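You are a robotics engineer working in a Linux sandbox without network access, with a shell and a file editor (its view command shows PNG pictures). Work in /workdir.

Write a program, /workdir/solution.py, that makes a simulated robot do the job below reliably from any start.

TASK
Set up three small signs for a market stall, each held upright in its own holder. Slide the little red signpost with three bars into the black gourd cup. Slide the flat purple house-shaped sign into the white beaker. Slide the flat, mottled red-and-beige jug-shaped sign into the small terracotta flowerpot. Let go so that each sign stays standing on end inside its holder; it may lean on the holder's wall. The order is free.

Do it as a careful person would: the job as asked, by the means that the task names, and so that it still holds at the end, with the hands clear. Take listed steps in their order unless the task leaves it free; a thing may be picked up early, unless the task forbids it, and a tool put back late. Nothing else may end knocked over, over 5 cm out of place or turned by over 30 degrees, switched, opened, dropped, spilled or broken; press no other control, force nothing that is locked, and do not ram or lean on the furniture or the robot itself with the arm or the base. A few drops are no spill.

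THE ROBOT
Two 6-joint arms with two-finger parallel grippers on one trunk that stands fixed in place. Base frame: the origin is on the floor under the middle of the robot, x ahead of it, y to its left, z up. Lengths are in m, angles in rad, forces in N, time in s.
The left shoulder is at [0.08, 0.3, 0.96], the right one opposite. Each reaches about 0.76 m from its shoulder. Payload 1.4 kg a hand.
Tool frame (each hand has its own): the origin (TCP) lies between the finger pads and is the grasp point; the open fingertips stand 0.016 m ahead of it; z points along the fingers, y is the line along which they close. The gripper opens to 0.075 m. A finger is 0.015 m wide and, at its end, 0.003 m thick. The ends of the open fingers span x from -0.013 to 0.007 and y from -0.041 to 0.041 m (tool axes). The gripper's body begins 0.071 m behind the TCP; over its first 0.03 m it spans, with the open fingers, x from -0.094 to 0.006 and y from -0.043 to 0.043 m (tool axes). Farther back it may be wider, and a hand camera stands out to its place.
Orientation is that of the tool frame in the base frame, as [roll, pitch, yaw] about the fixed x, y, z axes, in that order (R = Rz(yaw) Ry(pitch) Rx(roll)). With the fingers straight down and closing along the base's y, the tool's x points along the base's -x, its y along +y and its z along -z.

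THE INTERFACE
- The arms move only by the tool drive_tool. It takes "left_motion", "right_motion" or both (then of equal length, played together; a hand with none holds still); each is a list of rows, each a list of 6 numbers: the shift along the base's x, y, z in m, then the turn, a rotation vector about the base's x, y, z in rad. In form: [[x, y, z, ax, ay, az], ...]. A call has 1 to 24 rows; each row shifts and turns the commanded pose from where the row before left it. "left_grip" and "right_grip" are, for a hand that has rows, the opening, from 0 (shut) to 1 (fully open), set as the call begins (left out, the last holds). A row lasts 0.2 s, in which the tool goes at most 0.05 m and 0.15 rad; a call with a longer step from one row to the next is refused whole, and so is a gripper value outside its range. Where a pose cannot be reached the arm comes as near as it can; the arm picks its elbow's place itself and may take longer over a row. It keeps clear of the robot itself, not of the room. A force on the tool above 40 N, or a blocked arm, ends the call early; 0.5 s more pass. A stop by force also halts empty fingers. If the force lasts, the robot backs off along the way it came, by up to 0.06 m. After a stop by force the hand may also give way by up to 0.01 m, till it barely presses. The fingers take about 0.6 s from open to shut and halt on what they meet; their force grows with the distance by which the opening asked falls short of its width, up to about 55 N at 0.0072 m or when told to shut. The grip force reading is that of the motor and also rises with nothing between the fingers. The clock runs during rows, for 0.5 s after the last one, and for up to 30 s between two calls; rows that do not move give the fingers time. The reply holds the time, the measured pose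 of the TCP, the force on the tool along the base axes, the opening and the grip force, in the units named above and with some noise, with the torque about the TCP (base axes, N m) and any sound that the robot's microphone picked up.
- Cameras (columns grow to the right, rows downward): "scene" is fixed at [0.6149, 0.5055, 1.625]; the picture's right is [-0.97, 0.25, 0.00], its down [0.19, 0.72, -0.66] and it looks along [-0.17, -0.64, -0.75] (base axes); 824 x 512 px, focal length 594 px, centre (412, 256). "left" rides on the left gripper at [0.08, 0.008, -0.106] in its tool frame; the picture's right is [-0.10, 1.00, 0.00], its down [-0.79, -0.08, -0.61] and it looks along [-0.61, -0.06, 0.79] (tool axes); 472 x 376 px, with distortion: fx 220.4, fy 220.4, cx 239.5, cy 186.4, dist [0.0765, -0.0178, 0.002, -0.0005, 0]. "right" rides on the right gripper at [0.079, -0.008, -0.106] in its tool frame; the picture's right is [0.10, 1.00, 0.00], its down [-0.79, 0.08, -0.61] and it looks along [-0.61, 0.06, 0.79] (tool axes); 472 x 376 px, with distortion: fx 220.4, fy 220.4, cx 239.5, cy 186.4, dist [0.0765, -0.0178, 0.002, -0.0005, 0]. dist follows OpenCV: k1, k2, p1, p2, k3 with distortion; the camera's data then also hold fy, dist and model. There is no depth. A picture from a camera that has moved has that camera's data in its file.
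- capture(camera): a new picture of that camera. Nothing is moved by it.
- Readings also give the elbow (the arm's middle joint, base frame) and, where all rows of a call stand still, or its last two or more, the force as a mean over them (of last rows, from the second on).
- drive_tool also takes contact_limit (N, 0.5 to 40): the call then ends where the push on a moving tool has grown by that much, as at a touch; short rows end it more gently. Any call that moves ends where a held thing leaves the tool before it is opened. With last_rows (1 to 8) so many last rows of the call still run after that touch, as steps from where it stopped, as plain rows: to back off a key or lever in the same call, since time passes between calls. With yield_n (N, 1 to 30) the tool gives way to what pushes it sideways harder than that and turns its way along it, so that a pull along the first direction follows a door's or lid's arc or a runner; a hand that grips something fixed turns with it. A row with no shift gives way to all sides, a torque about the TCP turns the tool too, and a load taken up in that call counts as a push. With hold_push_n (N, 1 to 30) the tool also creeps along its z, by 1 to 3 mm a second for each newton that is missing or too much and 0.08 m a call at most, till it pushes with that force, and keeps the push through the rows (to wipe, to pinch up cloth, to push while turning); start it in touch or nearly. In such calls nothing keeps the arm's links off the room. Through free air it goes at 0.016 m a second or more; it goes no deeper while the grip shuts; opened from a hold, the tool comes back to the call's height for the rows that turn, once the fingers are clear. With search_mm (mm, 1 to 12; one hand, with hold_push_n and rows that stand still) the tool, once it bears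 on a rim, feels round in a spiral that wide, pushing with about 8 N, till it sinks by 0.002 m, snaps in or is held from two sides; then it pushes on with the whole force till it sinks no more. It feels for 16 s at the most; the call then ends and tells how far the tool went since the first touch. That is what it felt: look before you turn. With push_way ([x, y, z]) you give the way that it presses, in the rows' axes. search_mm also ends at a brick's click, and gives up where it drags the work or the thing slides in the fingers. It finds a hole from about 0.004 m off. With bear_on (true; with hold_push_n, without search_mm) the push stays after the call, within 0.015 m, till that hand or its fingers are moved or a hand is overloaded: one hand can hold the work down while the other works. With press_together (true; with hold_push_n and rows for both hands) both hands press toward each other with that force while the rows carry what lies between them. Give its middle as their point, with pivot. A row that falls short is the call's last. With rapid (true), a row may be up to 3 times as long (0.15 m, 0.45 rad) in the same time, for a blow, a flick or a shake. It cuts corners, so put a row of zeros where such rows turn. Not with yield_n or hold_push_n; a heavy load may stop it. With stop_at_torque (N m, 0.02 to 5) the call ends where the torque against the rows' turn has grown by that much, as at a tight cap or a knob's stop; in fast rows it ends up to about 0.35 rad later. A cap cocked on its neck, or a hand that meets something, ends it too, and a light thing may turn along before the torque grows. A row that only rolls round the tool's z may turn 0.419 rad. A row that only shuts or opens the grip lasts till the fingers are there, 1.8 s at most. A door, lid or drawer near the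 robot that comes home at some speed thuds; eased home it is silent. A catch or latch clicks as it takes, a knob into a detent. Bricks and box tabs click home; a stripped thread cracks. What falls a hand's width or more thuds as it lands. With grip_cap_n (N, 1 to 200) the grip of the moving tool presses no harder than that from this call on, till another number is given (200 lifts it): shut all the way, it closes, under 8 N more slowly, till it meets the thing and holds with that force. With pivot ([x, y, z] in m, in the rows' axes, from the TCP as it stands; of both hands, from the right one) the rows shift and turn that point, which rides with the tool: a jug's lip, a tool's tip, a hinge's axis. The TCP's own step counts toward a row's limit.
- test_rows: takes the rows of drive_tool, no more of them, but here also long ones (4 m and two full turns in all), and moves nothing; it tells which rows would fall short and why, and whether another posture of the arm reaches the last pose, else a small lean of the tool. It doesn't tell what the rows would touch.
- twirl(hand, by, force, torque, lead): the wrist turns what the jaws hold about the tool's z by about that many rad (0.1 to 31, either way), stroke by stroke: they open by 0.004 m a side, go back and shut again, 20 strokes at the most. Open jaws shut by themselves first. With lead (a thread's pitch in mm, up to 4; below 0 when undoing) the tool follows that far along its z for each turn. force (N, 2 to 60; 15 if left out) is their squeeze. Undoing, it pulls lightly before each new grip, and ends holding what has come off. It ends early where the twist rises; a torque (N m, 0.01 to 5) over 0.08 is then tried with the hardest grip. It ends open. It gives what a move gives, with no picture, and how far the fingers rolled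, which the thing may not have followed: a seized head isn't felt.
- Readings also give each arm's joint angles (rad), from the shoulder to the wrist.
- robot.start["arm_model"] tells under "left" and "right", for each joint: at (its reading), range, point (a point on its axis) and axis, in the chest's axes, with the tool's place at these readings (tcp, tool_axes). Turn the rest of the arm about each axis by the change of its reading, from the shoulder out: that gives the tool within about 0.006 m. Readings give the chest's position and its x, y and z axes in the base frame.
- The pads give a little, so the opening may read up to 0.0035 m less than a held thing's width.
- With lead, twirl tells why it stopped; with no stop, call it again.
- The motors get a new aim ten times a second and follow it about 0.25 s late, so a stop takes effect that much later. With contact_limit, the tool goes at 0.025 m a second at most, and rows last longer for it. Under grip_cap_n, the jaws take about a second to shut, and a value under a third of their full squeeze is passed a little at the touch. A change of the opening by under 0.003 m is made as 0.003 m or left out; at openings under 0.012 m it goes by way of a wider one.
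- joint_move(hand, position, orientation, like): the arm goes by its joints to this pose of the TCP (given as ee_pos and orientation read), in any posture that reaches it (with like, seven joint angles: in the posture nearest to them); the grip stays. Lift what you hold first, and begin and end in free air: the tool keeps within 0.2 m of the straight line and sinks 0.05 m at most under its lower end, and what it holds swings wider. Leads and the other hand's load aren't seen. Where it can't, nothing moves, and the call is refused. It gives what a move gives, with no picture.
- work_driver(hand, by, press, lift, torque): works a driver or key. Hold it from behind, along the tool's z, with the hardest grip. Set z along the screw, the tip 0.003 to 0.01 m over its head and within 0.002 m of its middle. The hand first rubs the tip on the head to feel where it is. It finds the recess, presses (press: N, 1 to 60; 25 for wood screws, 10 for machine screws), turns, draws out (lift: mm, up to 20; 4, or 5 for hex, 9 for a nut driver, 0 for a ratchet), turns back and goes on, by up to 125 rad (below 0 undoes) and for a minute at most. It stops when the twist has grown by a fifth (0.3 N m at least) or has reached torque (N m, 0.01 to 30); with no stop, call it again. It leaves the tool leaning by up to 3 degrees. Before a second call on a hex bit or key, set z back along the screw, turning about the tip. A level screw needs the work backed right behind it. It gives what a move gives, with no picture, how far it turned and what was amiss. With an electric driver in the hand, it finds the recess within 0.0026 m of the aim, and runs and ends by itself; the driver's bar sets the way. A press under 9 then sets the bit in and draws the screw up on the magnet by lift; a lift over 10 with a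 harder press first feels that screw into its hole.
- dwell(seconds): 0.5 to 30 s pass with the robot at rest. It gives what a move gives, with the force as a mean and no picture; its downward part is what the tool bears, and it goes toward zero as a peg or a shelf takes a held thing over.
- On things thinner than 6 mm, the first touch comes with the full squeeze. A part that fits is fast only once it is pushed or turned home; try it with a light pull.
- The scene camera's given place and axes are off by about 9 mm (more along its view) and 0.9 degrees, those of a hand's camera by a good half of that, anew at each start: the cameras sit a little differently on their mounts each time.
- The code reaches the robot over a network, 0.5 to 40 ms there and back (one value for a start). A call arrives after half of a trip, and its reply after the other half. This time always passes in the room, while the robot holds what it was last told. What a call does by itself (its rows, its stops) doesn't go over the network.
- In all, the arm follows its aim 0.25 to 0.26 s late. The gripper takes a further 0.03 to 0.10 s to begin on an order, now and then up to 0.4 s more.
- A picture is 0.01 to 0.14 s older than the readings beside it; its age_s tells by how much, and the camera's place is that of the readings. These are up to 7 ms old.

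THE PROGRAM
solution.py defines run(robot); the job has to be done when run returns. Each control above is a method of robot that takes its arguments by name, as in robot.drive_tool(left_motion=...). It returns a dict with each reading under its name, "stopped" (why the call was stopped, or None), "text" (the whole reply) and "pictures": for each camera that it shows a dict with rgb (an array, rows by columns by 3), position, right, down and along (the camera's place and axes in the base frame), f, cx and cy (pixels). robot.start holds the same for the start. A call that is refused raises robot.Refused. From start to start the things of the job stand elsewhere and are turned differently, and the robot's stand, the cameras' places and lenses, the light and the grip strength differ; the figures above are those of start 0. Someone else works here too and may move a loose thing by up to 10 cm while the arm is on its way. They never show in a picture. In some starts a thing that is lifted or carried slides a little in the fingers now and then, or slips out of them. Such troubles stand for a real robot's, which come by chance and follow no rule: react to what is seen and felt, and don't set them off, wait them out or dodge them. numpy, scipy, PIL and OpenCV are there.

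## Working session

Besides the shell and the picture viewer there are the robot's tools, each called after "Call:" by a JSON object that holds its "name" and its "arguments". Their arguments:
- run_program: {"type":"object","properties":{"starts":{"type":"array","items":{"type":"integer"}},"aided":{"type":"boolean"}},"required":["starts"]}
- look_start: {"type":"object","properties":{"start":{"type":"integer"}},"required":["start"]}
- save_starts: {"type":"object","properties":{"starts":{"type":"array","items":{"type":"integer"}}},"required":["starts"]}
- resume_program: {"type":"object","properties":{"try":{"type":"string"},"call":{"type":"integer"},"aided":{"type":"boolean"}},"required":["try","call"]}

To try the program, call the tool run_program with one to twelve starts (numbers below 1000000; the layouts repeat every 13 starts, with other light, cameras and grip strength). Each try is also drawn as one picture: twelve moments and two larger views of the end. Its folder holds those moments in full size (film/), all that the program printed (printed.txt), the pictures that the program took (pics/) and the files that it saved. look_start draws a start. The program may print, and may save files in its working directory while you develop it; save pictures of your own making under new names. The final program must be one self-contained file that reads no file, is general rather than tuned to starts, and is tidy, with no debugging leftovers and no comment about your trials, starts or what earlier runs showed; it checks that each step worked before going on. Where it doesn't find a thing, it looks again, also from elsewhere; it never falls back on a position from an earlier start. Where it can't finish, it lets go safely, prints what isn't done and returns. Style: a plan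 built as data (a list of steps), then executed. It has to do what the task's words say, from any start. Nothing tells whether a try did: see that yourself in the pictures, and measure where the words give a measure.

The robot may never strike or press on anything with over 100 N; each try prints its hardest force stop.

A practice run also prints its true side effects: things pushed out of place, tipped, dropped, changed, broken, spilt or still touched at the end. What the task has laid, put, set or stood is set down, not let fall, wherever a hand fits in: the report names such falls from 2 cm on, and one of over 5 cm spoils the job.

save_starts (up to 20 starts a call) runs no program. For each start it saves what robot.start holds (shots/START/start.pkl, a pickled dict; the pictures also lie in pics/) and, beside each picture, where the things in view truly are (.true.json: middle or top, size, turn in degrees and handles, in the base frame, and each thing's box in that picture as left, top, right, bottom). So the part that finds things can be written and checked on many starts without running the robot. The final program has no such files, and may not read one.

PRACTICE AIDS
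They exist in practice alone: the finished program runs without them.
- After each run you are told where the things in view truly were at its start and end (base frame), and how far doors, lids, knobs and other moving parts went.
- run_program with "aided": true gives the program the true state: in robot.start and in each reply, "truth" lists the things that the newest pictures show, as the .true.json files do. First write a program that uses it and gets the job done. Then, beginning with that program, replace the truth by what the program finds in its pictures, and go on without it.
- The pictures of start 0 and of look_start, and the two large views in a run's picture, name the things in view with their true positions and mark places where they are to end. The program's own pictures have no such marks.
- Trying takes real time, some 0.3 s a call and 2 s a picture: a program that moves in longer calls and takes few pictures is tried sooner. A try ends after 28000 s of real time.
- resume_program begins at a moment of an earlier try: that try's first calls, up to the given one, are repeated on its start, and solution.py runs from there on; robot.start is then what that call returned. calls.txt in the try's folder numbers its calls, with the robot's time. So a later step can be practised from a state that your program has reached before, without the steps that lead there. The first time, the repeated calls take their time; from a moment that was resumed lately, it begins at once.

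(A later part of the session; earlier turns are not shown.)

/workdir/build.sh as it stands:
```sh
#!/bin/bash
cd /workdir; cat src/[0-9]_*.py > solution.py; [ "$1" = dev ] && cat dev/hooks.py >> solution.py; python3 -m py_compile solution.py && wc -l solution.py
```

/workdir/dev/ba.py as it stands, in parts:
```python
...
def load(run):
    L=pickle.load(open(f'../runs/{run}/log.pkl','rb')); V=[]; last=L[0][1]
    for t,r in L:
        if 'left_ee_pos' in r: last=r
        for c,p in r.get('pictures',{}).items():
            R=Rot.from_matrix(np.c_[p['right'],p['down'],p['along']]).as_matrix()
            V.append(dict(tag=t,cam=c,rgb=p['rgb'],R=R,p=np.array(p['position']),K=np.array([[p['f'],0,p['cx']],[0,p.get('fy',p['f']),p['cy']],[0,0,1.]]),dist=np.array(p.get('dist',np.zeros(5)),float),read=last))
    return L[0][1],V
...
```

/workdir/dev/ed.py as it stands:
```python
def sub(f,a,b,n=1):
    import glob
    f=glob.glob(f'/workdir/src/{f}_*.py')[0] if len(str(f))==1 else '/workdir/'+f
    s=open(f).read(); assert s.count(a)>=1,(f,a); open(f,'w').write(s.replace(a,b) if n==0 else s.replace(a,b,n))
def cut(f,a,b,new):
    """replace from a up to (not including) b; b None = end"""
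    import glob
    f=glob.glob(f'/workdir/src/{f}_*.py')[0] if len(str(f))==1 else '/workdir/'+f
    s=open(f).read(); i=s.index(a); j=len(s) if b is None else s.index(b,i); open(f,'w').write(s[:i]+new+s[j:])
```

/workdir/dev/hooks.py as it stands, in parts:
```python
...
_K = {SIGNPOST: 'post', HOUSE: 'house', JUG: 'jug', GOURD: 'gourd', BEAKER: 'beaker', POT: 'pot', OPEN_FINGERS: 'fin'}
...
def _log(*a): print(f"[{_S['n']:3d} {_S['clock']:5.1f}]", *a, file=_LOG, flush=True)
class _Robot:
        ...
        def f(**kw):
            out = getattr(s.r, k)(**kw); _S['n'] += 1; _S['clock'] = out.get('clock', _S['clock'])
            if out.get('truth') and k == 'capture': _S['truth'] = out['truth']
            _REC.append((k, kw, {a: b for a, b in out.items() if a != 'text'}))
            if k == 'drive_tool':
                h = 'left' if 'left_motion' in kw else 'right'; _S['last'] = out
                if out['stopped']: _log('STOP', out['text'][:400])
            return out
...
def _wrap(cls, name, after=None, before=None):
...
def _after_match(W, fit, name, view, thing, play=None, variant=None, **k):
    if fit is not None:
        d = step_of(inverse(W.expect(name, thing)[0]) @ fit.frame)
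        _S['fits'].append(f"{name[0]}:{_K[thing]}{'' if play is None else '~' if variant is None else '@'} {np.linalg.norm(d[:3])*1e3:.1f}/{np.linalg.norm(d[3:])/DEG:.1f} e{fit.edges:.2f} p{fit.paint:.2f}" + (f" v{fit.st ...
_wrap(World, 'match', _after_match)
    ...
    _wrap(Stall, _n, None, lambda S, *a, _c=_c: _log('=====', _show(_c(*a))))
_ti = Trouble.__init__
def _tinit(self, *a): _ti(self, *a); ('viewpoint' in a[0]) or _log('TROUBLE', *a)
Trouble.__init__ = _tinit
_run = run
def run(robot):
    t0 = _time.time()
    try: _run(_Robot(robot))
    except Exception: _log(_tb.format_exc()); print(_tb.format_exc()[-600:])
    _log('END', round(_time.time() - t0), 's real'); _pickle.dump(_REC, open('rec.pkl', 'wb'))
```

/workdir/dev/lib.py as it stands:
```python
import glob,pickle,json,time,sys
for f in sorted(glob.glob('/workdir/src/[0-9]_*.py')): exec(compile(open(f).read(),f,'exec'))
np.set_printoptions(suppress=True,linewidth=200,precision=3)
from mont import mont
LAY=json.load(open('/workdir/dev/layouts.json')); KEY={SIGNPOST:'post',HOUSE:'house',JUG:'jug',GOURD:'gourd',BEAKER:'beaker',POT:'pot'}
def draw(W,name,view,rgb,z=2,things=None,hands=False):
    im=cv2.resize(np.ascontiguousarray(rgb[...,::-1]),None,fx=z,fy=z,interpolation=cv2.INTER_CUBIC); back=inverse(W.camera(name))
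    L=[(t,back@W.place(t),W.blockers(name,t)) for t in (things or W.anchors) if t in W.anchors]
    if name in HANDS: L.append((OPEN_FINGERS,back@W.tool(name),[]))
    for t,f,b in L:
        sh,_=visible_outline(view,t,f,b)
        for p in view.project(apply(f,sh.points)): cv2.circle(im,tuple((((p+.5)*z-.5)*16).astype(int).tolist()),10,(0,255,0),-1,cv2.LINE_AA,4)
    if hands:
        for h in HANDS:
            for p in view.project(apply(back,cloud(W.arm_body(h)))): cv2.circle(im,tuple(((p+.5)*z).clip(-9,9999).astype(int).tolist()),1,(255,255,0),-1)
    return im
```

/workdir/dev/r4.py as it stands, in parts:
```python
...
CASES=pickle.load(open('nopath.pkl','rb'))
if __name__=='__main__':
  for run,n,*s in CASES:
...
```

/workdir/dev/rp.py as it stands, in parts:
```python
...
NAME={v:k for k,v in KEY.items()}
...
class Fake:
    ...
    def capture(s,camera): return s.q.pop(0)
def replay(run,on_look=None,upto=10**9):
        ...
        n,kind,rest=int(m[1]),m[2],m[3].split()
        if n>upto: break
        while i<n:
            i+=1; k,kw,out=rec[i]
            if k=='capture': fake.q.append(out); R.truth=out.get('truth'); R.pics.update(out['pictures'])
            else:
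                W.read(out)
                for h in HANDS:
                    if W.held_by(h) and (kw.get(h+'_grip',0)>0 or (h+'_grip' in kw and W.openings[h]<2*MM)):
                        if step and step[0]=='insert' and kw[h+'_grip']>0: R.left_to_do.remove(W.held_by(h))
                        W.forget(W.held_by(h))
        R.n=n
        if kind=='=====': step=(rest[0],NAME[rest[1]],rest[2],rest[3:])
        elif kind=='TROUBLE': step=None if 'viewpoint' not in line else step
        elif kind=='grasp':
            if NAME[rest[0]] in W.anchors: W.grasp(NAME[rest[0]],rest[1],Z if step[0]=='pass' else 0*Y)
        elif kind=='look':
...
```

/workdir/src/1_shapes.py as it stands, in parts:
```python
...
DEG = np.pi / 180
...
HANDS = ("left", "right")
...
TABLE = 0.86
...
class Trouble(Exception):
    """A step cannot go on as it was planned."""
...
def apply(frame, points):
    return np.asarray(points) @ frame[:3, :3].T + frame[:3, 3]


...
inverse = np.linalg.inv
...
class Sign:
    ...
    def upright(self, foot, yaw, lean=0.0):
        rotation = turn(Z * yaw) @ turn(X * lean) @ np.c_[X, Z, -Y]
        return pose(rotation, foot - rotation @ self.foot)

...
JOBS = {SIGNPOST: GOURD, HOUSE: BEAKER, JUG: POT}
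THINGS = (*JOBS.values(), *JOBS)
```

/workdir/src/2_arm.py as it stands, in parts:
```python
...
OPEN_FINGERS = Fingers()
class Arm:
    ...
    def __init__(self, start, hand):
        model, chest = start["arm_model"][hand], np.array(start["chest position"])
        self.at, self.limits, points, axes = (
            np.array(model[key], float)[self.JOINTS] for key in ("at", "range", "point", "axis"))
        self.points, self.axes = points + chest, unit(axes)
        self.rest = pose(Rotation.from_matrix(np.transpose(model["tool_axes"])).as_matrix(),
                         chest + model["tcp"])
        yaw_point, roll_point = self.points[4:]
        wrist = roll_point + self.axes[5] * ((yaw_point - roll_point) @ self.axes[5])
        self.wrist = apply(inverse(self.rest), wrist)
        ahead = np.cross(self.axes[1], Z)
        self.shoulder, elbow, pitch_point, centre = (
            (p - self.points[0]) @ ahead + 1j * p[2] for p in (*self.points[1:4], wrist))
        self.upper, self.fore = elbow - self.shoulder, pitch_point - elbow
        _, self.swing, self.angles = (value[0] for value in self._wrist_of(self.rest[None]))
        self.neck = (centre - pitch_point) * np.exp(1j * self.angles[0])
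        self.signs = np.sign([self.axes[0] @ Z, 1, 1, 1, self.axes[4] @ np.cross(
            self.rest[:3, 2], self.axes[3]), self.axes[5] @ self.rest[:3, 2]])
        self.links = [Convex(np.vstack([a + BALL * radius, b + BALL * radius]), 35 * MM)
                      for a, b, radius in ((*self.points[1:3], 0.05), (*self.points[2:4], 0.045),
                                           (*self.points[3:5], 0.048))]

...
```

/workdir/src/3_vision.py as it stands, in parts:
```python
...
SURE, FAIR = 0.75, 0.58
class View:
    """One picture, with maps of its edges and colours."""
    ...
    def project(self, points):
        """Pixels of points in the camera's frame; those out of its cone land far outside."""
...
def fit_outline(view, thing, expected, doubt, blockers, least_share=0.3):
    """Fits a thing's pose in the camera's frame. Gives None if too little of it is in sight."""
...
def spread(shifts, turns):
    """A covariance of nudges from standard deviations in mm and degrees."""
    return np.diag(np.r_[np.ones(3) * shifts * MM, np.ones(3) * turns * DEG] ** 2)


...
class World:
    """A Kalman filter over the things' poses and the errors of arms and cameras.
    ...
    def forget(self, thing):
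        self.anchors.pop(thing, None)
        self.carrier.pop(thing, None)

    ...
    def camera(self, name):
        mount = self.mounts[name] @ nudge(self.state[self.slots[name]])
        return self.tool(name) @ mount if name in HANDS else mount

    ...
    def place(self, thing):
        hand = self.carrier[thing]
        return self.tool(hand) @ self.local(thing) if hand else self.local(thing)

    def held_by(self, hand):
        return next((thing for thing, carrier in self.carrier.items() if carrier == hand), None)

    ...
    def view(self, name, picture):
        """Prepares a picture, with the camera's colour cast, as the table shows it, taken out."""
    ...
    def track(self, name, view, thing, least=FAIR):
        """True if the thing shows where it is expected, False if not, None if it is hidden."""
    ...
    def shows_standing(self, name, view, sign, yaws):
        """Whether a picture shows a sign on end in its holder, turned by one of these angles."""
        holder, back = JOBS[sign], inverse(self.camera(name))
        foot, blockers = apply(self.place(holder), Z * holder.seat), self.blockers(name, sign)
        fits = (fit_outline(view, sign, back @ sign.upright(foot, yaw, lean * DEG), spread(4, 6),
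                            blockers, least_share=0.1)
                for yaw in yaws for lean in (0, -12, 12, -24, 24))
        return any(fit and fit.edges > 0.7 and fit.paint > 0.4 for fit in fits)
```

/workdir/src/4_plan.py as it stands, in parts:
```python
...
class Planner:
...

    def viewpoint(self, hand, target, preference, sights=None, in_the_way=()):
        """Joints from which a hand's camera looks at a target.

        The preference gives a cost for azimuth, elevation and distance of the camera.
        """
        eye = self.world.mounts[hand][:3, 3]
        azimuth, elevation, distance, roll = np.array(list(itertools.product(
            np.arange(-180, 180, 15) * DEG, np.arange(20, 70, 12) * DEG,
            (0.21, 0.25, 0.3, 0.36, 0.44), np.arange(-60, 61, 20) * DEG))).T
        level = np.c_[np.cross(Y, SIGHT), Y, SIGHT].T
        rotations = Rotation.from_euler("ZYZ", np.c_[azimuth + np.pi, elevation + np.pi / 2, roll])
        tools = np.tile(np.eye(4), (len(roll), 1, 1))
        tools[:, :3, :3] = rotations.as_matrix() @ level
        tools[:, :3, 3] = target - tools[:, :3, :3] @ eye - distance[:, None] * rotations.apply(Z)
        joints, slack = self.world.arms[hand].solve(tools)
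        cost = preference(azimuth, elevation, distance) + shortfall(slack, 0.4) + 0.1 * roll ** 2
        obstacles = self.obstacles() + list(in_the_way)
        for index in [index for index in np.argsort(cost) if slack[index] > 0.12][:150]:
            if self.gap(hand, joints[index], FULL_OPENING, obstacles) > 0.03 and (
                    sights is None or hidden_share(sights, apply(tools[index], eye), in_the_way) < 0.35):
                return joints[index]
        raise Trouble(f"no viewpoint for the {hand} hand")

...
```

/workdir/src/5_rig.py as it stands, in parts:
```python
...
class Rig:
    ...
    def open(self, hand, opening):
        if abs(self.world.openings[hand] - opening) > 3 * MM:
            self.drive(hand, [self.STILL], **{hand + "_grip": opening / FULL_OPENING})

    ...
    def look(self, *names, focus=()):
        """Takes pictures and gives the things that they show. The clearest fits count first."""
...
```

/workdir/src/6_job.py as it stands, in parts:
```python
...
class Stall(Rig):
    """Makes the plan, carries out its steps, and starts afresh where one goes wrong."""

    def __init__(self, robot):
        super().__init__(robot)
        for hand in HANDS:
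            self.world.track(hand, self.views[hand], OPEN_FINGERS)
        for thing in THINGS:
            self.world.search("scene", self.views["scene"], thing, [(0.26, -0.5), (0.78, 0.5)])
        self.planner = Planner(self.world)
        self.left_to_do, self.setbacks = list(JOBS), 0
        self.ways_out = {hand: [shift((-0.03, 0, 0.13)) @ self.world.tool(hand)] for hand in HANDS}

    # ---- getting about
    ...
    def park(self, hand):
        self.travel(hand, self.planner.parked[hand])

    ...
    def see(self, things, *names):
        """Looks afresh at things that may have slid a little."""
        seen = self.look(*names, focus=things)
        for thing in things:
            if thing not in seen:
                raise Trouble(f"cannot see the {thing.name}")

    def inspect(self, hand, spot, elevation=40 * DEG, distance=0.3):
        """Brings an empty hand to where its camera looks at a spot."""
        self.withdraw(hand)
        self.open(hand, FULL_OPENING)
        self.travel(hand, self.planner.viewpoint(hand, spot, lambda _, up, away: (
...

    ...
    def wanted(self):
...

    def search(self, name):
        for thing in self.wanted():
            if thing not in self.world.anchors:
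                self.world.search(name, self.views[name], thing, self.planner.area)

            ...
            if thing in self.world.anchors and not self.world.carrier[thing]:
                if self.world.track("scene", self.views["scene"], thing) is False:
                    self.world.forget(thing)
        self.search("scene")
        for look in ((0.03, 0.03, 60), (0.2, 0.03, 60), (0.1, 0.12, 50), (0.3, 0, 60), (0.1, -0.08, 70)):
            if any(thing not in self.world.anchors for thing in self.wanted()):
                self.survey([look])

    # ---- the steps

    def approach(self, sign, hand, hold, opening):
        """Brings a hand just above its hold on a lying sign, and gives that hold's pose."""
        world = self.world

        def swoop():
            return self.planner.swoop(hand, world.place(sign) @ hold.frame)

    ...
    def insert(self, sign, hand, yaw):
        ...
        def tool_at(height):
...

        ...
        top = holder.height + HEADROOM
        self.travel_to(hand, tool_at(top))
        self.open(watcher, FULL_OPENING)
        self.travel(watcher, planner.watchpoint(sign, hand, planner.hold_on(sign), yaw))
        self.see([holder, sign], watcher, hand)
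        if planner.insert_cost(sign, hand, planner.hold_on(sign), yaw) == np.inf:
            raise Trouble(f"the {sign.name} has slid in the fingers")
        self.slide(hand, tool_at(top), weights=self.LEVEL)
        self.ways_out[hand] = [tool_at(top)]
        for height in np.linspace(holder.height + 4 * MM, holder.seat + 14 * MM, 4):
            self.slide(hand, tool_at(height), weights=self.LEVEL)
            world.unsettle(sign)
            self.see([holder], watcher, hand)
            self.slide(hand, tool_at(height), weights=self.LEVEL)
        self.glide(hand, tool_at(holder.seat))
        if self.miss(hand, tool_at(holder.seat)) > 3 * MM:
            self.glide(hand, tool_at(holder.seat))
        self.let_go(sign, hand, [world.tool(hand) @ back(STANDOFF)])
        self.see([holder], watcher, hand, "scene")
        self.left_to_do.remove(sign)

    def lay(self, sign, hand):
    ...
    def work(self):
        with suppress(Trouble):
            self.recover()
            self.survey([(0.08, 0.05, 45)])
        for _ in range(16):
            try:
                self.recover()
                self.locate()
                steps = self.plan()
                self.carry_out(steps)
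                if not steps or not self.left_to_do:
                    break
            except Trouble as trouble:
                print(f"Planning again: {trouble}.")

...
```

```bash
cd /workdir/dev; cat > s2.py <<'E'
from rp import *
_st={}
def restore(s):
    if s['run'] not in _st: _st[s['run']]=pickle.load(open(f"/workdir/runs/{s['run']}/rec.pkl",'rb'))[0][1]
    W=World(_st[s['run']]); W.state=s['state'].copy(); W.doubt=s['doubt'].copy(); W.anchors={NAME[k]:v for k,v in s['anchors'].items()}; W.carrier={NAME[k]:v for k,v in s['carrier'].items()}; W.joints=s['joints']; W.openings=s['openings']; W.casts=dict(s['casts']); return W
S=[s for f in sorted(glob.glob('snap_*.pkl')) for s in pickle.load(open(f,'rb'))]
def best(W,name,view,sign,yaws):
    holder, bk = JOBS[sign], inverse(W.camera(name))
    foot, blockers = apply(W.place(holder), Z * holder.seat), W.blockers(name, sign)
    fits=[fit_outline(view, sign, bk @ sign.upright(foot, yaw, lean * DEG), spread(4, 6), blockers, least_share=0.1) for yaw in yaws for lean in (0, -12, 12, -24, 24)]
    fits=[f for f in fits if f]
    return max(fits,key=lambda f:f.edges+f.paint) if fits else None
def crop(W,name,rgb,holder,z=3):
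    v=View({**rgb}); p=v.project(apply(inverse(W.camera(name)),apply(W.place(holder),Z*0.07)[None]))[0]
    return cv2.resize(cv2.getRectSubPix(np.ascontiguousarray(rgb['rgb'][...,::-1]),(130,130),tuple(map(float,p))),None,fx=2,fy=2,interpolation=cv2.INTER_CUBIC)
if __name__=='__main__':
    ims=[]
    for s in S:
        if s['kind']!='release': continue
        W=restore(s); sign=NAME[s['sign']]; line=f"{s['run']} {s['n']} {s['sign']}:"
        for name in s['names']:
            v=W.view(name,s['pics'][name]); f=best(W,name,v,sign,[s['yaw']]); line+=f" {name[0]} "+(f"{f.edges:.2f}/{f.paint:.2f}" if f else '    -    ')
            im=crop(W,name,s['pics'][name],JOBS[sign]); cv2.putText(im,f"{f.edges:.2f}/{f.paint:.2f}" if f else '-',(3,15),0,.5,(0,255,255),1); ims.append(im)
        line+='  | empty:'
        for o in s['todo']:
            for name in s['names']:
                v=W.view(name,s['pics'][name]); f=best(W,name,v,NAME[o],[0,45*DEG,90*DEG,135*DEG])
                if f: line+=f" {o}-{name[0]} {f.edges:.2f}/{f.paint:.2f}"
        print(line,flush=True)
    ims+=[ims[0]*0]*(-len(ims)%9); M=np.vstack([np.hstack(ims[i:i+9]) for i in range(0,len(ims),9)]); cv2.imwrite('/workdir/v/m.png',cv2.resize(M,None,fx=.75,fy=.75,interpolation=cv2.INTER_AREA))
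E
time python3 s2.py
```

```text
006_start1 86 jug: r 0.81/0.35 l 0.62/0.83 s 0.85/0.48  | empty: post-s 0.63/0.01 house-s 0.67/0.13
006_start1 157 post: l 0.89/0.60 r     -     s 0.72/0.59  | empty: house-l 0.49/0.09
006_start1 250 house: l 1.00/0.75 r 1.00/0.94 s     -      | empty:
006_start4 81 post: r 0.49/0.92 l     -     s 0.86/0.67  | empty: house-l 0.55/0.06 house-s 0.58/0.06 jug-r 0.50/0.89 jug-s 0.52/0.94
006_start4 159 house: l 0.75/0.54 r 1.00/0.86 s 0.80/0.37  | empty: jug-r 0.65/0.92 jug-s 0.51/0.94
006_start4 281 jug: r 0.65/0.34 l 0.69/0.57 s 0.80/0.36  | empty:
006_start8 114 jug: r 0.43/0.77 l 0.93/0.86 s 0.84/0.47  | empty: post-s 0.45/0.35 house-s 0.83/0.05
006_start8 210 post: r 0.98/0.76 l     -     s 0.57/0.58  | empty: house-s 0.57/0.03
006_start8 292 house: l 0.96/0.73 r     -     s 0.81/0.56  | empty:
007_start0 203 house: l 1.00/0.64 r 0.99/0.95 s 0.97/0.48  | empty: post-s 0.54/0.16 house-l 1.00/0.64 house-r 0.99/0.95 house-s 0.97/0.45 jug-s 0.56/0.94
007_start0 296 jug: r 0.86/0.68 l 0.84/0.89 s 0.50/0.93  | empty: post-l 0.51/1.00 post-s 0.49/0.25 house-s 0.94/0.65
007_start0 374 post: r 0.84/0.82 l     -     s 0.82/0.78  | empty: house-s 0.99/0.72
007_start2 83 jug: r 0.49/0.54 l 0.97/0.87 s 0.43/0.93  | empty: post-l 0.73/1.00 post-s 0.53/0.03
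007_start2 153 post: r 0.88/0.68 l     -     s 0.68/0.68  | empty: house-s 0.72/0.09
007_start2 256 house: l 0.95/0.75 r 1.00/0.94 s 0.97/0.66  | empty:
007_start3 254 post: r 0.92/0.72 l     -     s 0.94/0.49  | empty: post-r 0.92/0.72 post-l 0.85/1.00 post-s 0.75/0.68 house-s 0.50/0.08
007_start3 347 jug: r 0.82/0.70 l 0.93/0.85 s 0.92/0.74  | empty: post-l 0.46/0.75 post-s 1.00/0.76 house-s 0.46/0.07
007_start3 487 house: l 1.00/0.68 r     -     s 1.00/0.84  | empty: post-r 0.92/0.90 post-s 0.99/0.69
007_start9 75 jug: r 0.66/0.87 l 0.79/0.86 s 0.92/0.23  | empty: post-r 0.41/0.51 post-l 0.26/0.02 post-s 0.47/0.71 house-s 0.42/0.05
007_start9 144 post: r 0.92/0.84 l 0.55/0.01 s 0.98/0.70  | empty: house-s 0.46/0.02
007_start9 240 house: l 1.00/0.61 r 1.00/0.95 s 0.89/0.94  | empty:
real	1m14.029s
user	1m13.173s
sys	0m0.982s
```

View /workdir/v/m.png

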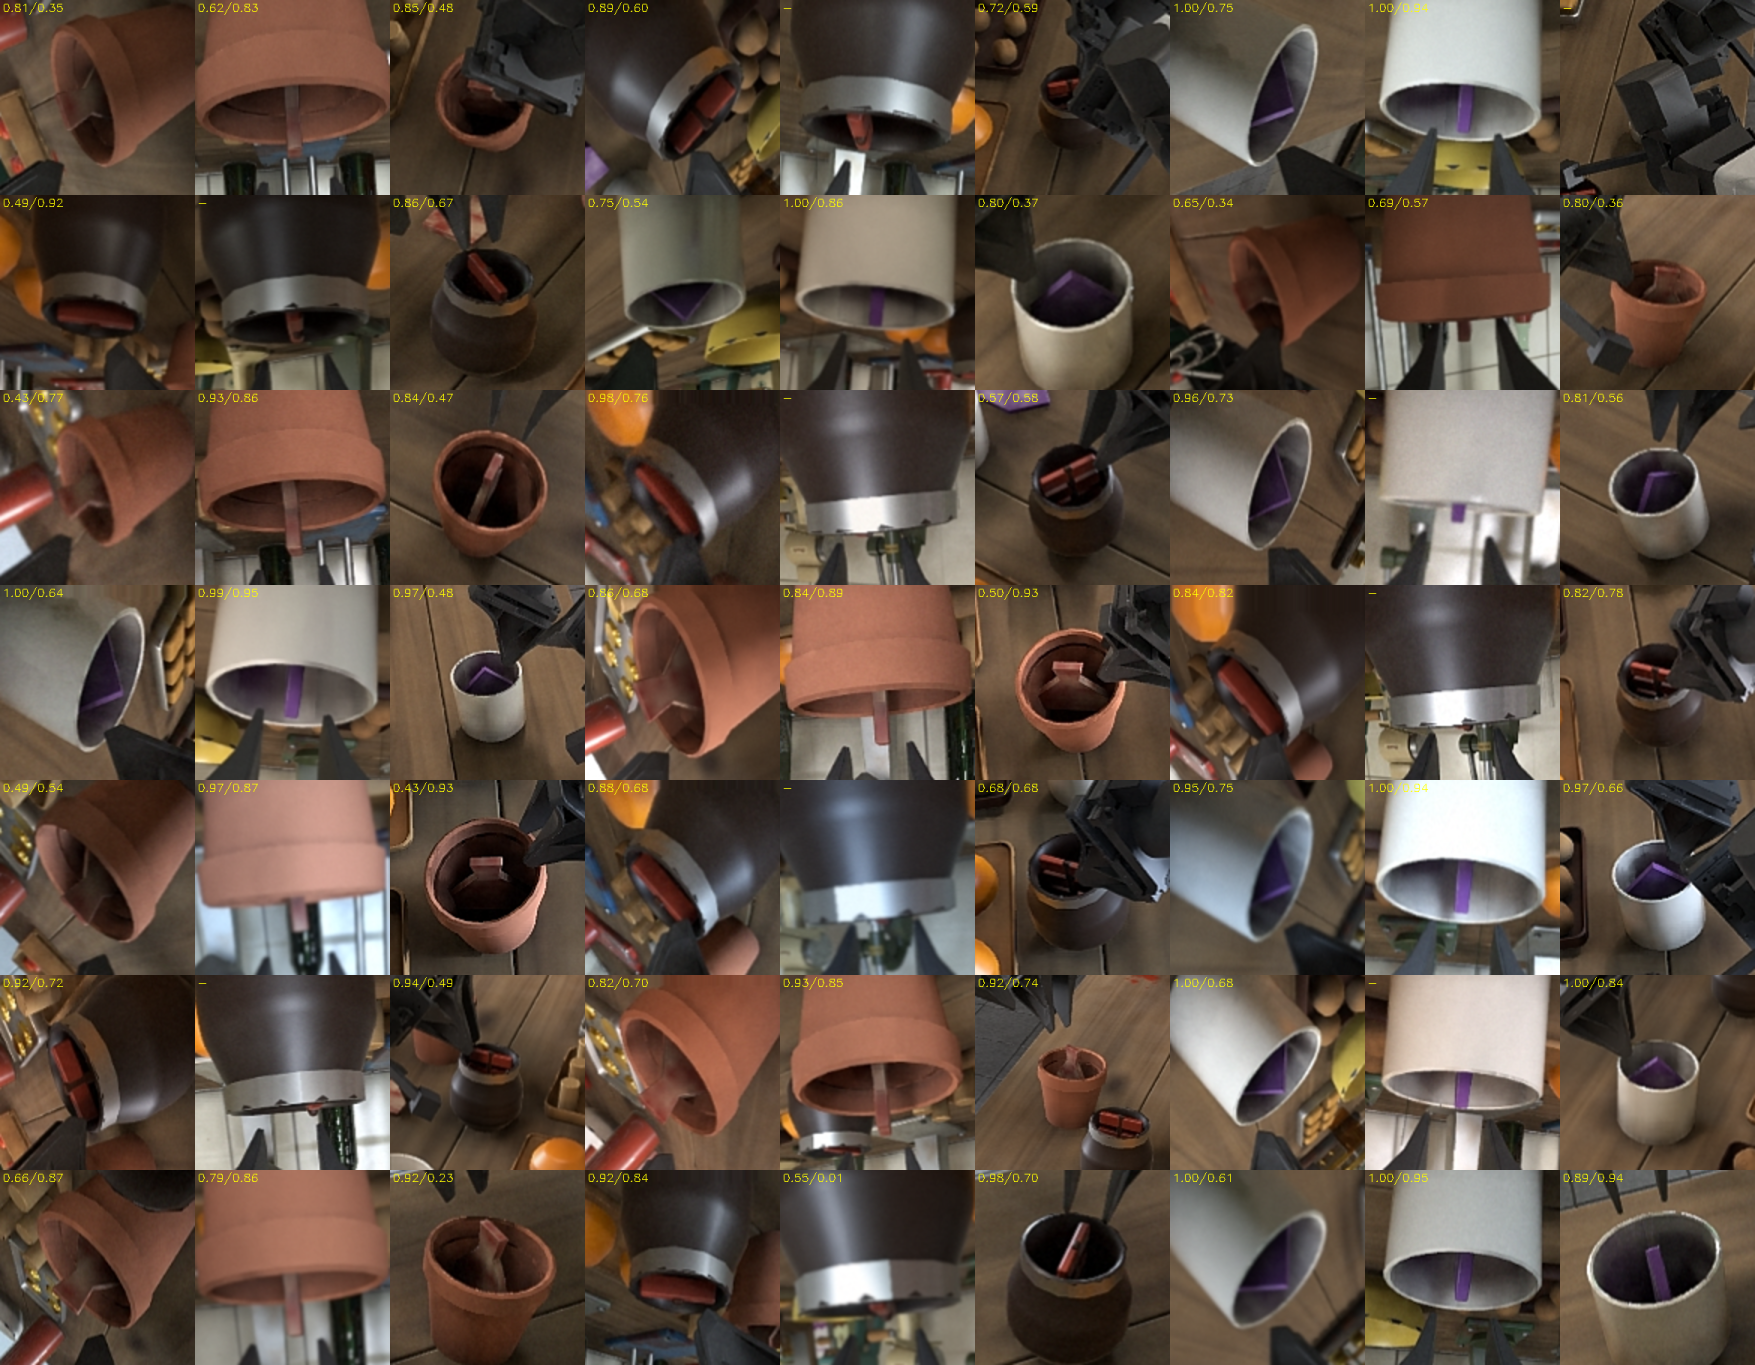

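```bash
cd /workdir/dev; cat > e2.py <<'E'
from ed import *
sub(3,"fit.edges > 0.7 and fit.paint > 0.4 for fit in fits","fit.edges > SURE and fit.paint > 0.3 for fit in fits")
cut(6,"    def search(self, name):","    # ---- the steps",'''    def missing(self):
        return {thing for thing in self.wanted() if thing not in self.world.anchors}

    def search(self, name):
        """Looks in the newest picture for what is missing: on the table, or else in its holder."""
        world, view = self.world, self.views[name]
        for thing in sorted(self.missing(), key=THINGS.index):
            if world.search(name, view, thing, self.planner.area):
                self.released.discard(thing)
                self.given_up.discard(thing)
            elif thing in self.released and JOBS[thing] in world.anchors:
                if world.shows_standing(name, view, thing, np.arange(0, 180, 30) * DEG):
                    self.left_to_do.remove(thing)

    def survey(self, spots, elevation):
        """Looks at the table with each empty hand, which has a spot of its own."""
        for hand, spot in zip(HANDS, spots):
            if not self.world.held_by(hand):
                with suppress(Trouble):
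                    self.inspect(hand, spot, elevation * DEG)
                    self.look("scene")
                with suppress(Trouble):
                    self.look(hand)
                self.world.track(hand, self.views[hand], OPEN_FINGERS)
                self.search(hand)
                self.park(hand)

    def locate(self):
        """Makes sure of the places of all the things that are still needed."""
        world = self.world
        with suppress(Trouble):
            self.look("scene")
        for thing in self.wanted():
            if thing in world.anchors and not world.carrier[thing]:
                if world.track("scene", self.views["scene"], thing) is False:
                    world.forget(thing)
        self.search("scene")
        for sign in self.released & self.missing() - self.given_up:
            if JOBS[sign] in world.anchors:
                self.survey([apply(world.place(JOBS[sign]), Z * JOBS[sign].height)] * 2, 55)
        for ahead, aside, elevation in self.SWEEP:
            if self.missing() - self.given_up:
                self.survey(self.planner.spots(ahead, aside), elevation)
        self.given_up |= self.missing()

''')
sub(6,'''goes wrong."""

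    def __init__''','''goes wrong."""
    SWEEP = ((0.03, 0.03, 60), (0.03, 0.2, 60), (0.12, 0.1, 50), (0, 0.3, 60), (-0.08, 0.1, 70))

    def __init__''')
sub(6,"        self.left_to_do, self.setbacks = list(JOBS), 0\n","        self.left_to_do, self.setbacks = list(JOBS), 0\n        self.released, self.given_up = set(), set()\n")
sub(6,"self.survey([(0.08, 0.05, 45)])","self.survey(self.planner.spots(0.05, 0.08), 45)")
sub(4,"    def viewpoint(self",'''    def spots(self, ahead, aside):
        """A spot on the table for each hand, so far beyond the row of signs and from the middle."""
        return [np.array([self.row[0] + ahead, side * aside, TABLE]) for side in (1, -1)]

    def viewpoint(self''')
sub(6,"""        self.ways_out[hand] = [tool_at(top)]
""","""        self.ways_out[hand] = [tool_at(top)]
        self.released.add(sign)
""")
sub(6,"""        self.see([holder], watcher, hand, "scene")
        self.left_to_do.remove(sign)
""","""        self.look(watcher, hand, "scene", focus=[holder])
        if not any(world.shows_standing(name, view, sign, [yaw]) for name, view in self.views.items()):
            raise Trouble(f"cannot see the {sign.name} in the {holder.name}")
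        self.left_to_do.remove(sign)
""")
sub(6,"self.released","self.at_holder",0)
sub('dev/hooks.py',"_ti = Trouble","_wrap(World, 'shows_standing', lambda W, r, name, v, t, y: _log('standing', name, _K[t], r))\n_ti = Trouble")
sub('dev/hooks.py',"    try: _run(_Robot(robot))","""    if robot.start.get('clock', 0) > 1:
        print('resumed', list(robot.start), list(robot.start.get('pictures', {})))
        robot.start.setdefault('pictures', {})
        for c in ('scene', 'left', 'right'): o = robot.capture(camera=c); robot.start['pictures'].update(o['pictures'])
        robot.start.setdefault('arm_model', _MODEL)
    try: _run(_Robot(robot))""")
import pickle
m=pickle.load(open('/workdir/runs/006_start0/rec.pkl','rb'))[0][1]['arm_model']
sub('dev/hooks.py',"_run = run\n",f"_MODEL = {m!r}\n_run = run\n")
E
python3 e2.py; cd ..; ./build.sh dev; for s in 0 3 9; do echo == $s; grep -E "PLAN|=====|TROUBLE|STOP|END|search" runs/006_start$s/log.txt | cut -c1-110 | tail -14; done
```

```text
1826 solution.py
== 0
[ 17  42.0] search scene house True [ 592.7 -165.3]
[ 17  42.0] TROUBLE the purple house sign moved
[ 20  51.4] PLAN pick jug left [ 0.  27.  14.2] tilt-32 cam+1 ; pass jug right [0. 3. 0.] a90 at[54.2  3.6 99.
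[ 20  51.4] ===== pick jug left [ 0.  27.  14.2] tilt-32 cam+1
[ 34  71.5] ===== pass jug right [0. 3. 0.] a90 at[54.2  3.6 99.8]
[ 52  97.3] ===== pass jug left [ 7.6 69.8  0. ] a-148 at[ 53.    5.9 101.1]
[ 72 133.4] ===== insert jug left yaw165
[108 175.9] ===== pick post right [ 0.  74.8 13.5] tilt40 cam-1
[122 196.8] ===== pass post left [-16.5  33.2   0. ] a60 at[53.1  6.3 95.9]
[143 230.5] ===== pass post right [ 2.9 85.9  0. ] a-26 at[52.2 -6.1 98.6]
[155 254.8] search right pot False False
[162 264.0] ===== insert post right yaw30
[203 318.8] PLAN 
[205 321.1] END 752 s real
== 3
[ 29  68.7] search right gourd False False
[ 31  72.6] search right pot False False
[ 33  80.1] TROUBLE the right hand missed the jug sign
[ 38  89.0] PLAN pick house right [ 0.  40.3 14.6] tilt24 cam-1 ; pass house left [-4.5  5.2  0. ] a60 at[47.2
[ 38  89.0] ===== pick house right [ 0.  40.3 14.6] tilt24 cam-1
[ 55 112.9] ===== pass house left [-4.5  5.2  0. ] a60 at[47.2 12.  96.2]
[ 74 144.8] ===== pass house right [-6.9 75.8  0. ] a-40 at[48.  -6.1 98.6]
[ 96 182.8] ===== insert house right yaw0
[130 220.5] ===== pick jug left [ 0.  23.  14.3] tilt-8 cam+1
[146 242.3] ===== pass jug right [-4.5  4.2 -0. ] a60 at[ 47.6  -7.3 100.4]
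[163 267.6] ===== pass jug left [-5.8 71.9  0. ] a-50 at[50.2 -9.1 95.2]
[181 300.5] ===== insert jug left yaw0
[221 353.2] PLAN 
[223 355.4] END 813 s real
== 9
[163 292.8] ===== insert jug right yaw30
[197 331.4] ===== pick house left [ 0.  47.7 14.6] tilt-24 cam+1
[212 353.1] ===== pass house right [ 5.8 76.9  0. ] a-130 at[35.6  7.1 98.1]
[233 384.9] ===== insert house right yaw210
[271 433.6] search scene post False False
[274 437.8] search left post False False
[279 446.7] search right post False False
[283 453.1] search left post False False
[287 458.4] search right post False False
[291 464.8] search left post False False
[295 471.6] search right post False False
[299 477.2] search left post True [785.6 528.5]
[304 483.8] PLAN 
[304 483.8] END 909 s real
```

```bash
cd /workdir; grep -n "at_holder\|given_up\|held_back\|def spots" solution.py | head -20; sed -n 15,23p runs/006_start0/calls.txt | cut -c1-140; grep -E "TROUBLE|PLAN|=====|search" runs/006_start3/log.txt | head -8 | cut -c1-120; grep -E "TROUBLE|PLAN|=====|search" runs/006_start9/log.txt | head -16 | cut -c1-120; ls runs
```

```text
1081:    def spots(self, ahead, aside):
1397:        held_back = np.zeros(3)
1402:            held_back += base_step(self.world.tool(hand), goal)[:3]
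1403:            if np.linalg.norm(held_back) > 0.014:
1446:        self.at_holder, self.given_up = set(), set()
1494:                self.at_holder.discard(thing)
1495:                self.given_up.discard(thing)
1496:            elif thing in self.at_holder and JOBS[thing] in world.anchors:
1523:        for sign in self.at_holder & self.missing() - self.given_up:
1527:            if self.missing() - self.given_up:
1529:        self.given_up |= self.missing()
1630:        self.at_holder.add(sign)
15 42.0 s drive_tool
16 42.1 s capture
17 42.6 s capture
18 47.7 s drive_tool
19 51.4 s drive_tool
20 51.4 s capture
21 55.7 s drive_tool
22 59.9 s drive_tool
23 59.9 s capture
[  0   0.0] search scene gourd True [608.6 118.1]
[  0   0.0] search scene beaker True [ 583.6 -117.6]
[  0   0.0] search scene pot True [511.8 236.9]
[  0   0.0] search scene post True [485.1  -8.6]
[  0   0.0] search scene house True [ 481.1 -132.7]
[  0   0.0] search scene jug True [480.3 127.1]
[ 13  29.4] PLAN pick post right [ 0.  36.  14.2] tilt32 cam-1 ; pass post left [ 3.4 86.8  0. ] a-32 at[51.8  3.1 96.1]
[ 13  29.4] ===== pick post right [ 0.  36.  14.2] tilt32 cam-1
[  0   0.0] search scene gourd True [498.6 -15.9]
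[  0   0.0] search scene beaker True [ 458.2 -267.8]
[  0   0.0] search scene pot True [509.8 115.9]
[  0   0.0] search scene post False False
[  0   0.0] search scene house True [ 394.3 -129.1]
[  0   0.0] search scene jug True [397.4 132.5]
[  7  16.7] search left post True [392.3  -3.5]
[ 13  36.6] PLAN pick post right [ 0.  38.7 14.6] tilt16 cam-1 ; pass post left [ 4.1 87.8  0. ] a-40 at[39.2  9.6 95.5]
[ 13  36.6] ===== pick post right [ 0.  38.7 14.6] tilt16 cam-1
[ 23  57.3] search right post False False
[ 23  57.3] search right gourd True [475.6  59.2]
[ 23  57.3] TROUBLE the black gourd cup moved
[ 28  68.2] search scene gourd True [493.5 -12.5]
[ 28  68.2] search scene post False False
[ 28  68.2] TROUBLE the black gourd cup moved
[ 28  68.2] search scene post False False
002_start0
003_start2
003_start5
003_start6
004_start1
004_start4
005_start7
006_start0
006_start1
006_start3
006_start4
006_start8
006_start9
007_start0
007_start2
007_start3
007_start9
```

Call:
{"name": "resume_program", "arguments": {"try": "006_start0", "call": 20, "aided": true}}

```text
start 0: the program ran to its end; ended at 486 s after 298 calls; force stops 0; side effects: none; picture: runs/008_start0/film.png
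truly, at the start (base frame, m): signpost magnet middle [0.54, -0.05, 0.863], turned 0.0 degrees; mate gourd top [0.635, -0.032, 0.864], turned 12.0 degrees; house magnet middle [0.54, -0.177, 0.863], turned 0.0 degrees; jug magnet middle [0.54, 0.082, 0.863], turned 0.0 degrees; small pot top [0.643, 0.146, 0.865], turned -99.0 degrees; wine-stained beaker middle [0.592, -0.29, 0.9], turned -12.0 degrees; seedling pot middle [0.643, 0.146, 0.9], turned -99.0 degrees; walnut middle [0.753, -0.29, 0.879], turned 174.0 degrees; mate gourd middle [0.635, -0.032, 0.904], turned 12.0 degrees; walnut middle [0.751, -0.24, 0.879], turned -65.0 degrees; walnut middle [0.752, -0.19, 0.879], turned 122.0 degrees; wine cork middle [0.754, 0.189, 0.885], turned 68.0 degrees; walnut dish middle [0.778, -0.24, 0.869], turned -90.0 degrees; wine cork middle [0.754, 0.14, 0.885], turned -10.0 degrees; cork tray middle [0.778, 0.19, 0.87], turned -90.0 degrees; walnut middle [0.803, -0.291, 0.879], turned -47.0 degrees
truly, at the end (base frame, m): signpost magnet middle [0.634, -0.032, 0.909], turned 15.0 degrees; mate gourd top [0.635, -0.032, 0.864], turned 12.0 degrees; house magnet middle [0.593, -0.29, 0.906], turned -1.0 degrees; stained cup top [0.592, -0.29, 0.864], turned -12.0 degrees; jug magnet middle [0.644, 0.145, 0.924], turned 164.0 degrees; small pot top [0.644, 0.146, 0.865], turned -99.0 degrees; wine-stained beaker middle [0.592, -0.29, 0.9], turned -12.0 degrees; seedling pot middle [0.644, 0.146, 0.9], turned -99.0 degrees
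resumed ['stopped', 'text', 'clock', 'left_ee_pos', 'left_orientation', 'left_wrist_force', 'left_torque', 'left_gripper_width', 'left_finger_force', 'left_joint angles', 'left_elbow', 'right_ee_pos', 'right_orientation', 'right_wrist_force', 'right_torque', 'right_gripper_width', 'right_finger_force', 'right_joint angles', 'right_elbow', 'chest position', 'chest axes', 'taken', 'truth', 'pictures', 'arm_model'] ['scene']
Planning again: the right arm cannot reach there.
Planning again: the black gourd cup has moved.
Planning again: the right hand is blocked.
```

```bash
cd /workdir; d=$(ls -d runs/* | tail -1); echo $d; grep -E "PLAN|=====|TROUBLE|STOP|END|Error|File|standing" $d/log.txt | cut -c1-170
```

```text
runs/008_start0
[  0   0.0] TROUBLE the left arm cannot reach there
[  0   0.0] TROUBLE the right arm cannot reach there
[  1   0.0] PLAN pick post right [ 0.  34.8 13.3] tilt40 cam-1 ; pass post left [ 2.9 85.9  0. ] a-26 at[ 54.5  -3.8 103.7] ; insert post left yaw330 ; pick jug left [ 0.
[  1   0.0] ===== pick post right [ 0.  34.8 13.3] tilt40 cam-1
[  6  61.9] TROUBLE the black gourd cup has moved
[  9  69.2] PLAN pick jug left [ 0. 28. 14.] tilt-32 cam+1 ; pass jug right [0. 3. 0.] a90 at[54.4  3.6 99.8] ; pass jug left [ 7.6 69.8  0. ] a-148 at[ 53.2   5.9 101.1]
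[  9  69.2] ===== pick jug left [ 0. 28. 14.] tilt-32 cam+1
[ 24  89.5] ===== pass jug right [0. 3. 0.] a90 at[54.4  3.6 99.8]
[ 46 116.0] ===== pass jug left [ 7.6 69.8  0. ] a-148 at[ 53.2   5.9 101.1]
[ 67 151.3] ===== insert jug left yaw165
[ 95 185.3] standing scene jug False
[ 95 185.3] standing left jug True
[ 95 185.3] ===== pick post right [ 0.  74.8 13.3] tilt40 cam-1
[110 206.1] ===== pass post left [-16.5  33.2   0. ] a60 at[55.  -9.5 95.7]
[127 234.8] ===== pass post right [ 2.9 85.9  0. ] a-26 at[52.4 -6.1 98.6]
[144 264.2] ===== insert post right yaw30
[155 287.6] TROUBLE the right hand is blocked
[158 293.3] PLAN insert post right yaw15
[158 293.3] ===== insert post right yaw15
[186 317.5] standing scene post True
[190 328.2] PLAN drag house right dir[ 4.9  0.9 -8.7] cam-0.5 way[-82.7  30.    0. ]
[190 328.2] ===== drag house right dir[ 4.9  0.9 -8.7] cam-0.5 way[-82.7  30.    0. ]
[209 352.4] PLAN pick house right [ 0.  43.7 13.5] tilt0 cam+1 ; pass house left [-0.  4.  0.] a90 at[56.3 -2.9 96.8] ; pass house right [-6.9 75.8  0. ] a-40 at[55.2  5.
[209 352.4] ===== pick house right [ 0.  43.7 13.5] tilt0 cam+1
[223 368.7] ===== pass house left [-0.  4.  0.] a90 at[56.3 -2.9 96.8]
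[244 403.4] ===== pass house right [-6.9 75.8  0. ] a-40 at[55.2  5.  97.9]
[261 438.0] ===== insert house right yaw0
[290 474.2] standing scene house True
[295 486.3] END 1097 s real
```

```bash
cd /workdir; sed -n '/^\[144 /,/^\[158 /p;/^\[190 /,/^\[209 /p' runs/008_start0/log.txt | cut -c1-200
```

```text
[144 264.2] look l:post 3.2/1.2 e0.97 p0.94 v8 | l:house 6.0/0.5 e0.99 p0.96 | l:beaker 6.5/0.4 e0.91 p0.92 | r:post 1.5/0.4 e0.71 p0.72 v-1 | r:house 1.9/0.5 e0.89 p0.97 | r:gourd 2.7/1.3 e0.89 p0.74
[144 264.2]    rel est [-105.4  -30.8  122.4] true [-106.  -30.  122.] tilt 127 foot [0.958, 1.006]
[144 264.2] ===== insert post right yaw30
[144 264.2] path left 1 to [ 31.  33. 108.]
[146 270.1] look s:pot 1.8/1.0 e0.91 p0.89 | s:post 3.8/1.4 e0.82 p0.93 v12 | s:gourd 8.9/1.3 e0.96 p0.85 | s:house 4.5/0.4 e0.99 p0.94 | s:beaker 8.2/1.1 e0.96 p0.88
[146 270.1]    rel est [-105.7  -29.8  122.4] true [-106.  -30.  122.] tilt 127 foot [0.958, 1.006]
[146 270.1] path right 3 to [ 63.6  -3.  105.2]
[149 279.8] path left 1 to [ 55.9   4.6 104.7]
[152 283.8] look l:post 4.4/0.7 e0.98 p0.95 v17 | l:gourd 3.0/1.3 e0.94 p0.72 | l:house 5.1/1.0 e1.00 p0.96 | l:beaker 2.4/1.8 e0.95 p0.91 | r:post 1.0/0.1 e0.87 p0.88 v1 | r:pot 3.5/0.5 e0.77 p0.87
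[152 283.8]    rel est [  2.9   2.4 153.3] true [  2.   2. 154.] tilt 90 foot [0.968, 1.059]
[153 285.7] glide r [-2.8  0.1  6.8] [ 0.3 -0.9 -0.1] F [7.3, 2.6, 1.8]
[154 286.6] glide r [ 0.5 -0.3  6.5] [ 0.2 -0.4 -0.2] F [7.8, 2.4, 2.2]
[155 287.6] glide r [0.  0.3 3.5] [ 0.2 -0.3  0.4] F [3.2, 0.0, -0.5]
[155 287.6] TROUBLE the right hand is blocked
[156 289.3] pinch right 6.2 49.7 F [1.4, -0.5, -2.4]
[156 289.3] path left 1 to [ 31.  33. 108.]
[158 293.3] look s:post 8.5/1.1 e0.94 p0.94 v12 | s:pot 0.6/0.6 e0.91 p0.88 | s:gourd 5.7/0.9 e0.97 p0.85 | s:house 5.1/0.8 e1.00 p0.95
[190 328.2] look s:pot 3.1/1.0 e0.93 p0.89 | s:gourd 0.9/1.1 e0.96 p0.83 | s:house 5.4/0.5 e1.00 p0.94 | s:beaker 18.3/0.2 e1.00 p0.91
[190 328.2] PLAN drag house right dir[ 4.9  0.9 -8.7] cam-0.5 way[-82.7  30.    0. ]
[190 328.2] ===== drag house right dir[ 4.9  0.9 -8.7] cam-0.5 way[-82.7  30.    0. ]
[192 331.5] look s:gourd 0.8/1.1 e0.96 p0.83 | s:beaker 18.1/0.2 e1.00 p0.91 | s:pot 2.8/1.1 e0.92 p0.89 | s:house 5.5/0.5 e1.00 p0.94 | s:pot 3.2/1.0 e0.93 p0.89 | s:gourd 0.8/1.1 e0.96 p0.84 | s:hou
[192 331.5] path right 1 to [ 57.  -17.5  92.9]
[195 335.5] look s:pot 3.1/1.0 e0.91 p0.89 | s:gourd 7.0/0.5 e0.97 p0.84 | s:house 4.5/0.8 e0.99 p0.94 | s:beaker 6.7/1.2 e0.97 p0.88 | r:house 1.8/0.8 e0.78 p0.94 | r:beaker 1.0/0.6 e0.98 p0.92 | r:g
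[196 337.5] glide r [-2.6  0.3 -4.6] [-0.2  0.8  0.4] F [-7.2, -1.9, -2.0]
[197 338.5] glide r [-0.4 -0.  -1.3] [-0.1  0.2 -0.3] F [-2.7, -1.6, 0.7]
[198 338.5] look r:house 0.9/0.4 e0.83 p0.94 | r:beaker 0.4/0.6 e0.84 p0.82 | r:gourd 2.5/0.4 e0.93 p0.74 | r:pot 3.4/0.5 e1.00 p0.95
[199 339.8] glide r [-2.  -0.2 -1.6] [ 0.  0. -0.] F [-0.3, -1.1, 3.1]
[200 340.8] glide r [-2.4 -0.7  1.4] [-0.1  0.4  0. ] F [6.5, 1.0, 1.8]
[201 341.7] glide r [-1.2 -0.5  1.7] [-0.   0.3 -0. ] F [6.6, 1.7, 1.1]
[202 342.6] glide r [-2.8 -0.2 -4.4] [-0.   0.8 -0.1] F [-2.6, -0.9, 2.3]
[203 344.6] glide r [-4.8  1.7 -1. ] [-0.2  0.9  0.2] F [4.9, 0.9, 2.0]
[204 345.7] glide r [ 9.   0.7 12.6] [ 0.9 -2.1 -0.1] F [-0.6, -1.2, -2.6]
[205 347.3] glide r [ 1.2 -2.2 -1.5] [ 0.2 -0.3 -0.1] F [3.1, 0.3, 0.0]
[205 347.3] path right 1 to [ 31. -33. 108.]
[207 350.6] look s:pot 2.4/1.1 e0.92 p0.89 | s:gourd 3.3/1.3 e0.96 p0.83 | s:beaker 17.1/0.2 e1.00 p0.90
[207 350.6] search scene house True [ 537.1 -143. ]
[209 352.4] look s:gourd 3.5/1.3 e0.96 p0.83 | s:beaker 16.9/0.2 e1.00 p0.90 | s:pot 2.2/1.1 e0.92 p0.89 | s:pot 2.7/1.0 e0.92 p0.89 | s:gourd 3.0/1.2 e0.96 p0.82 | s:house 11.9/0.3 e0.99 p0.92 | s:be
```

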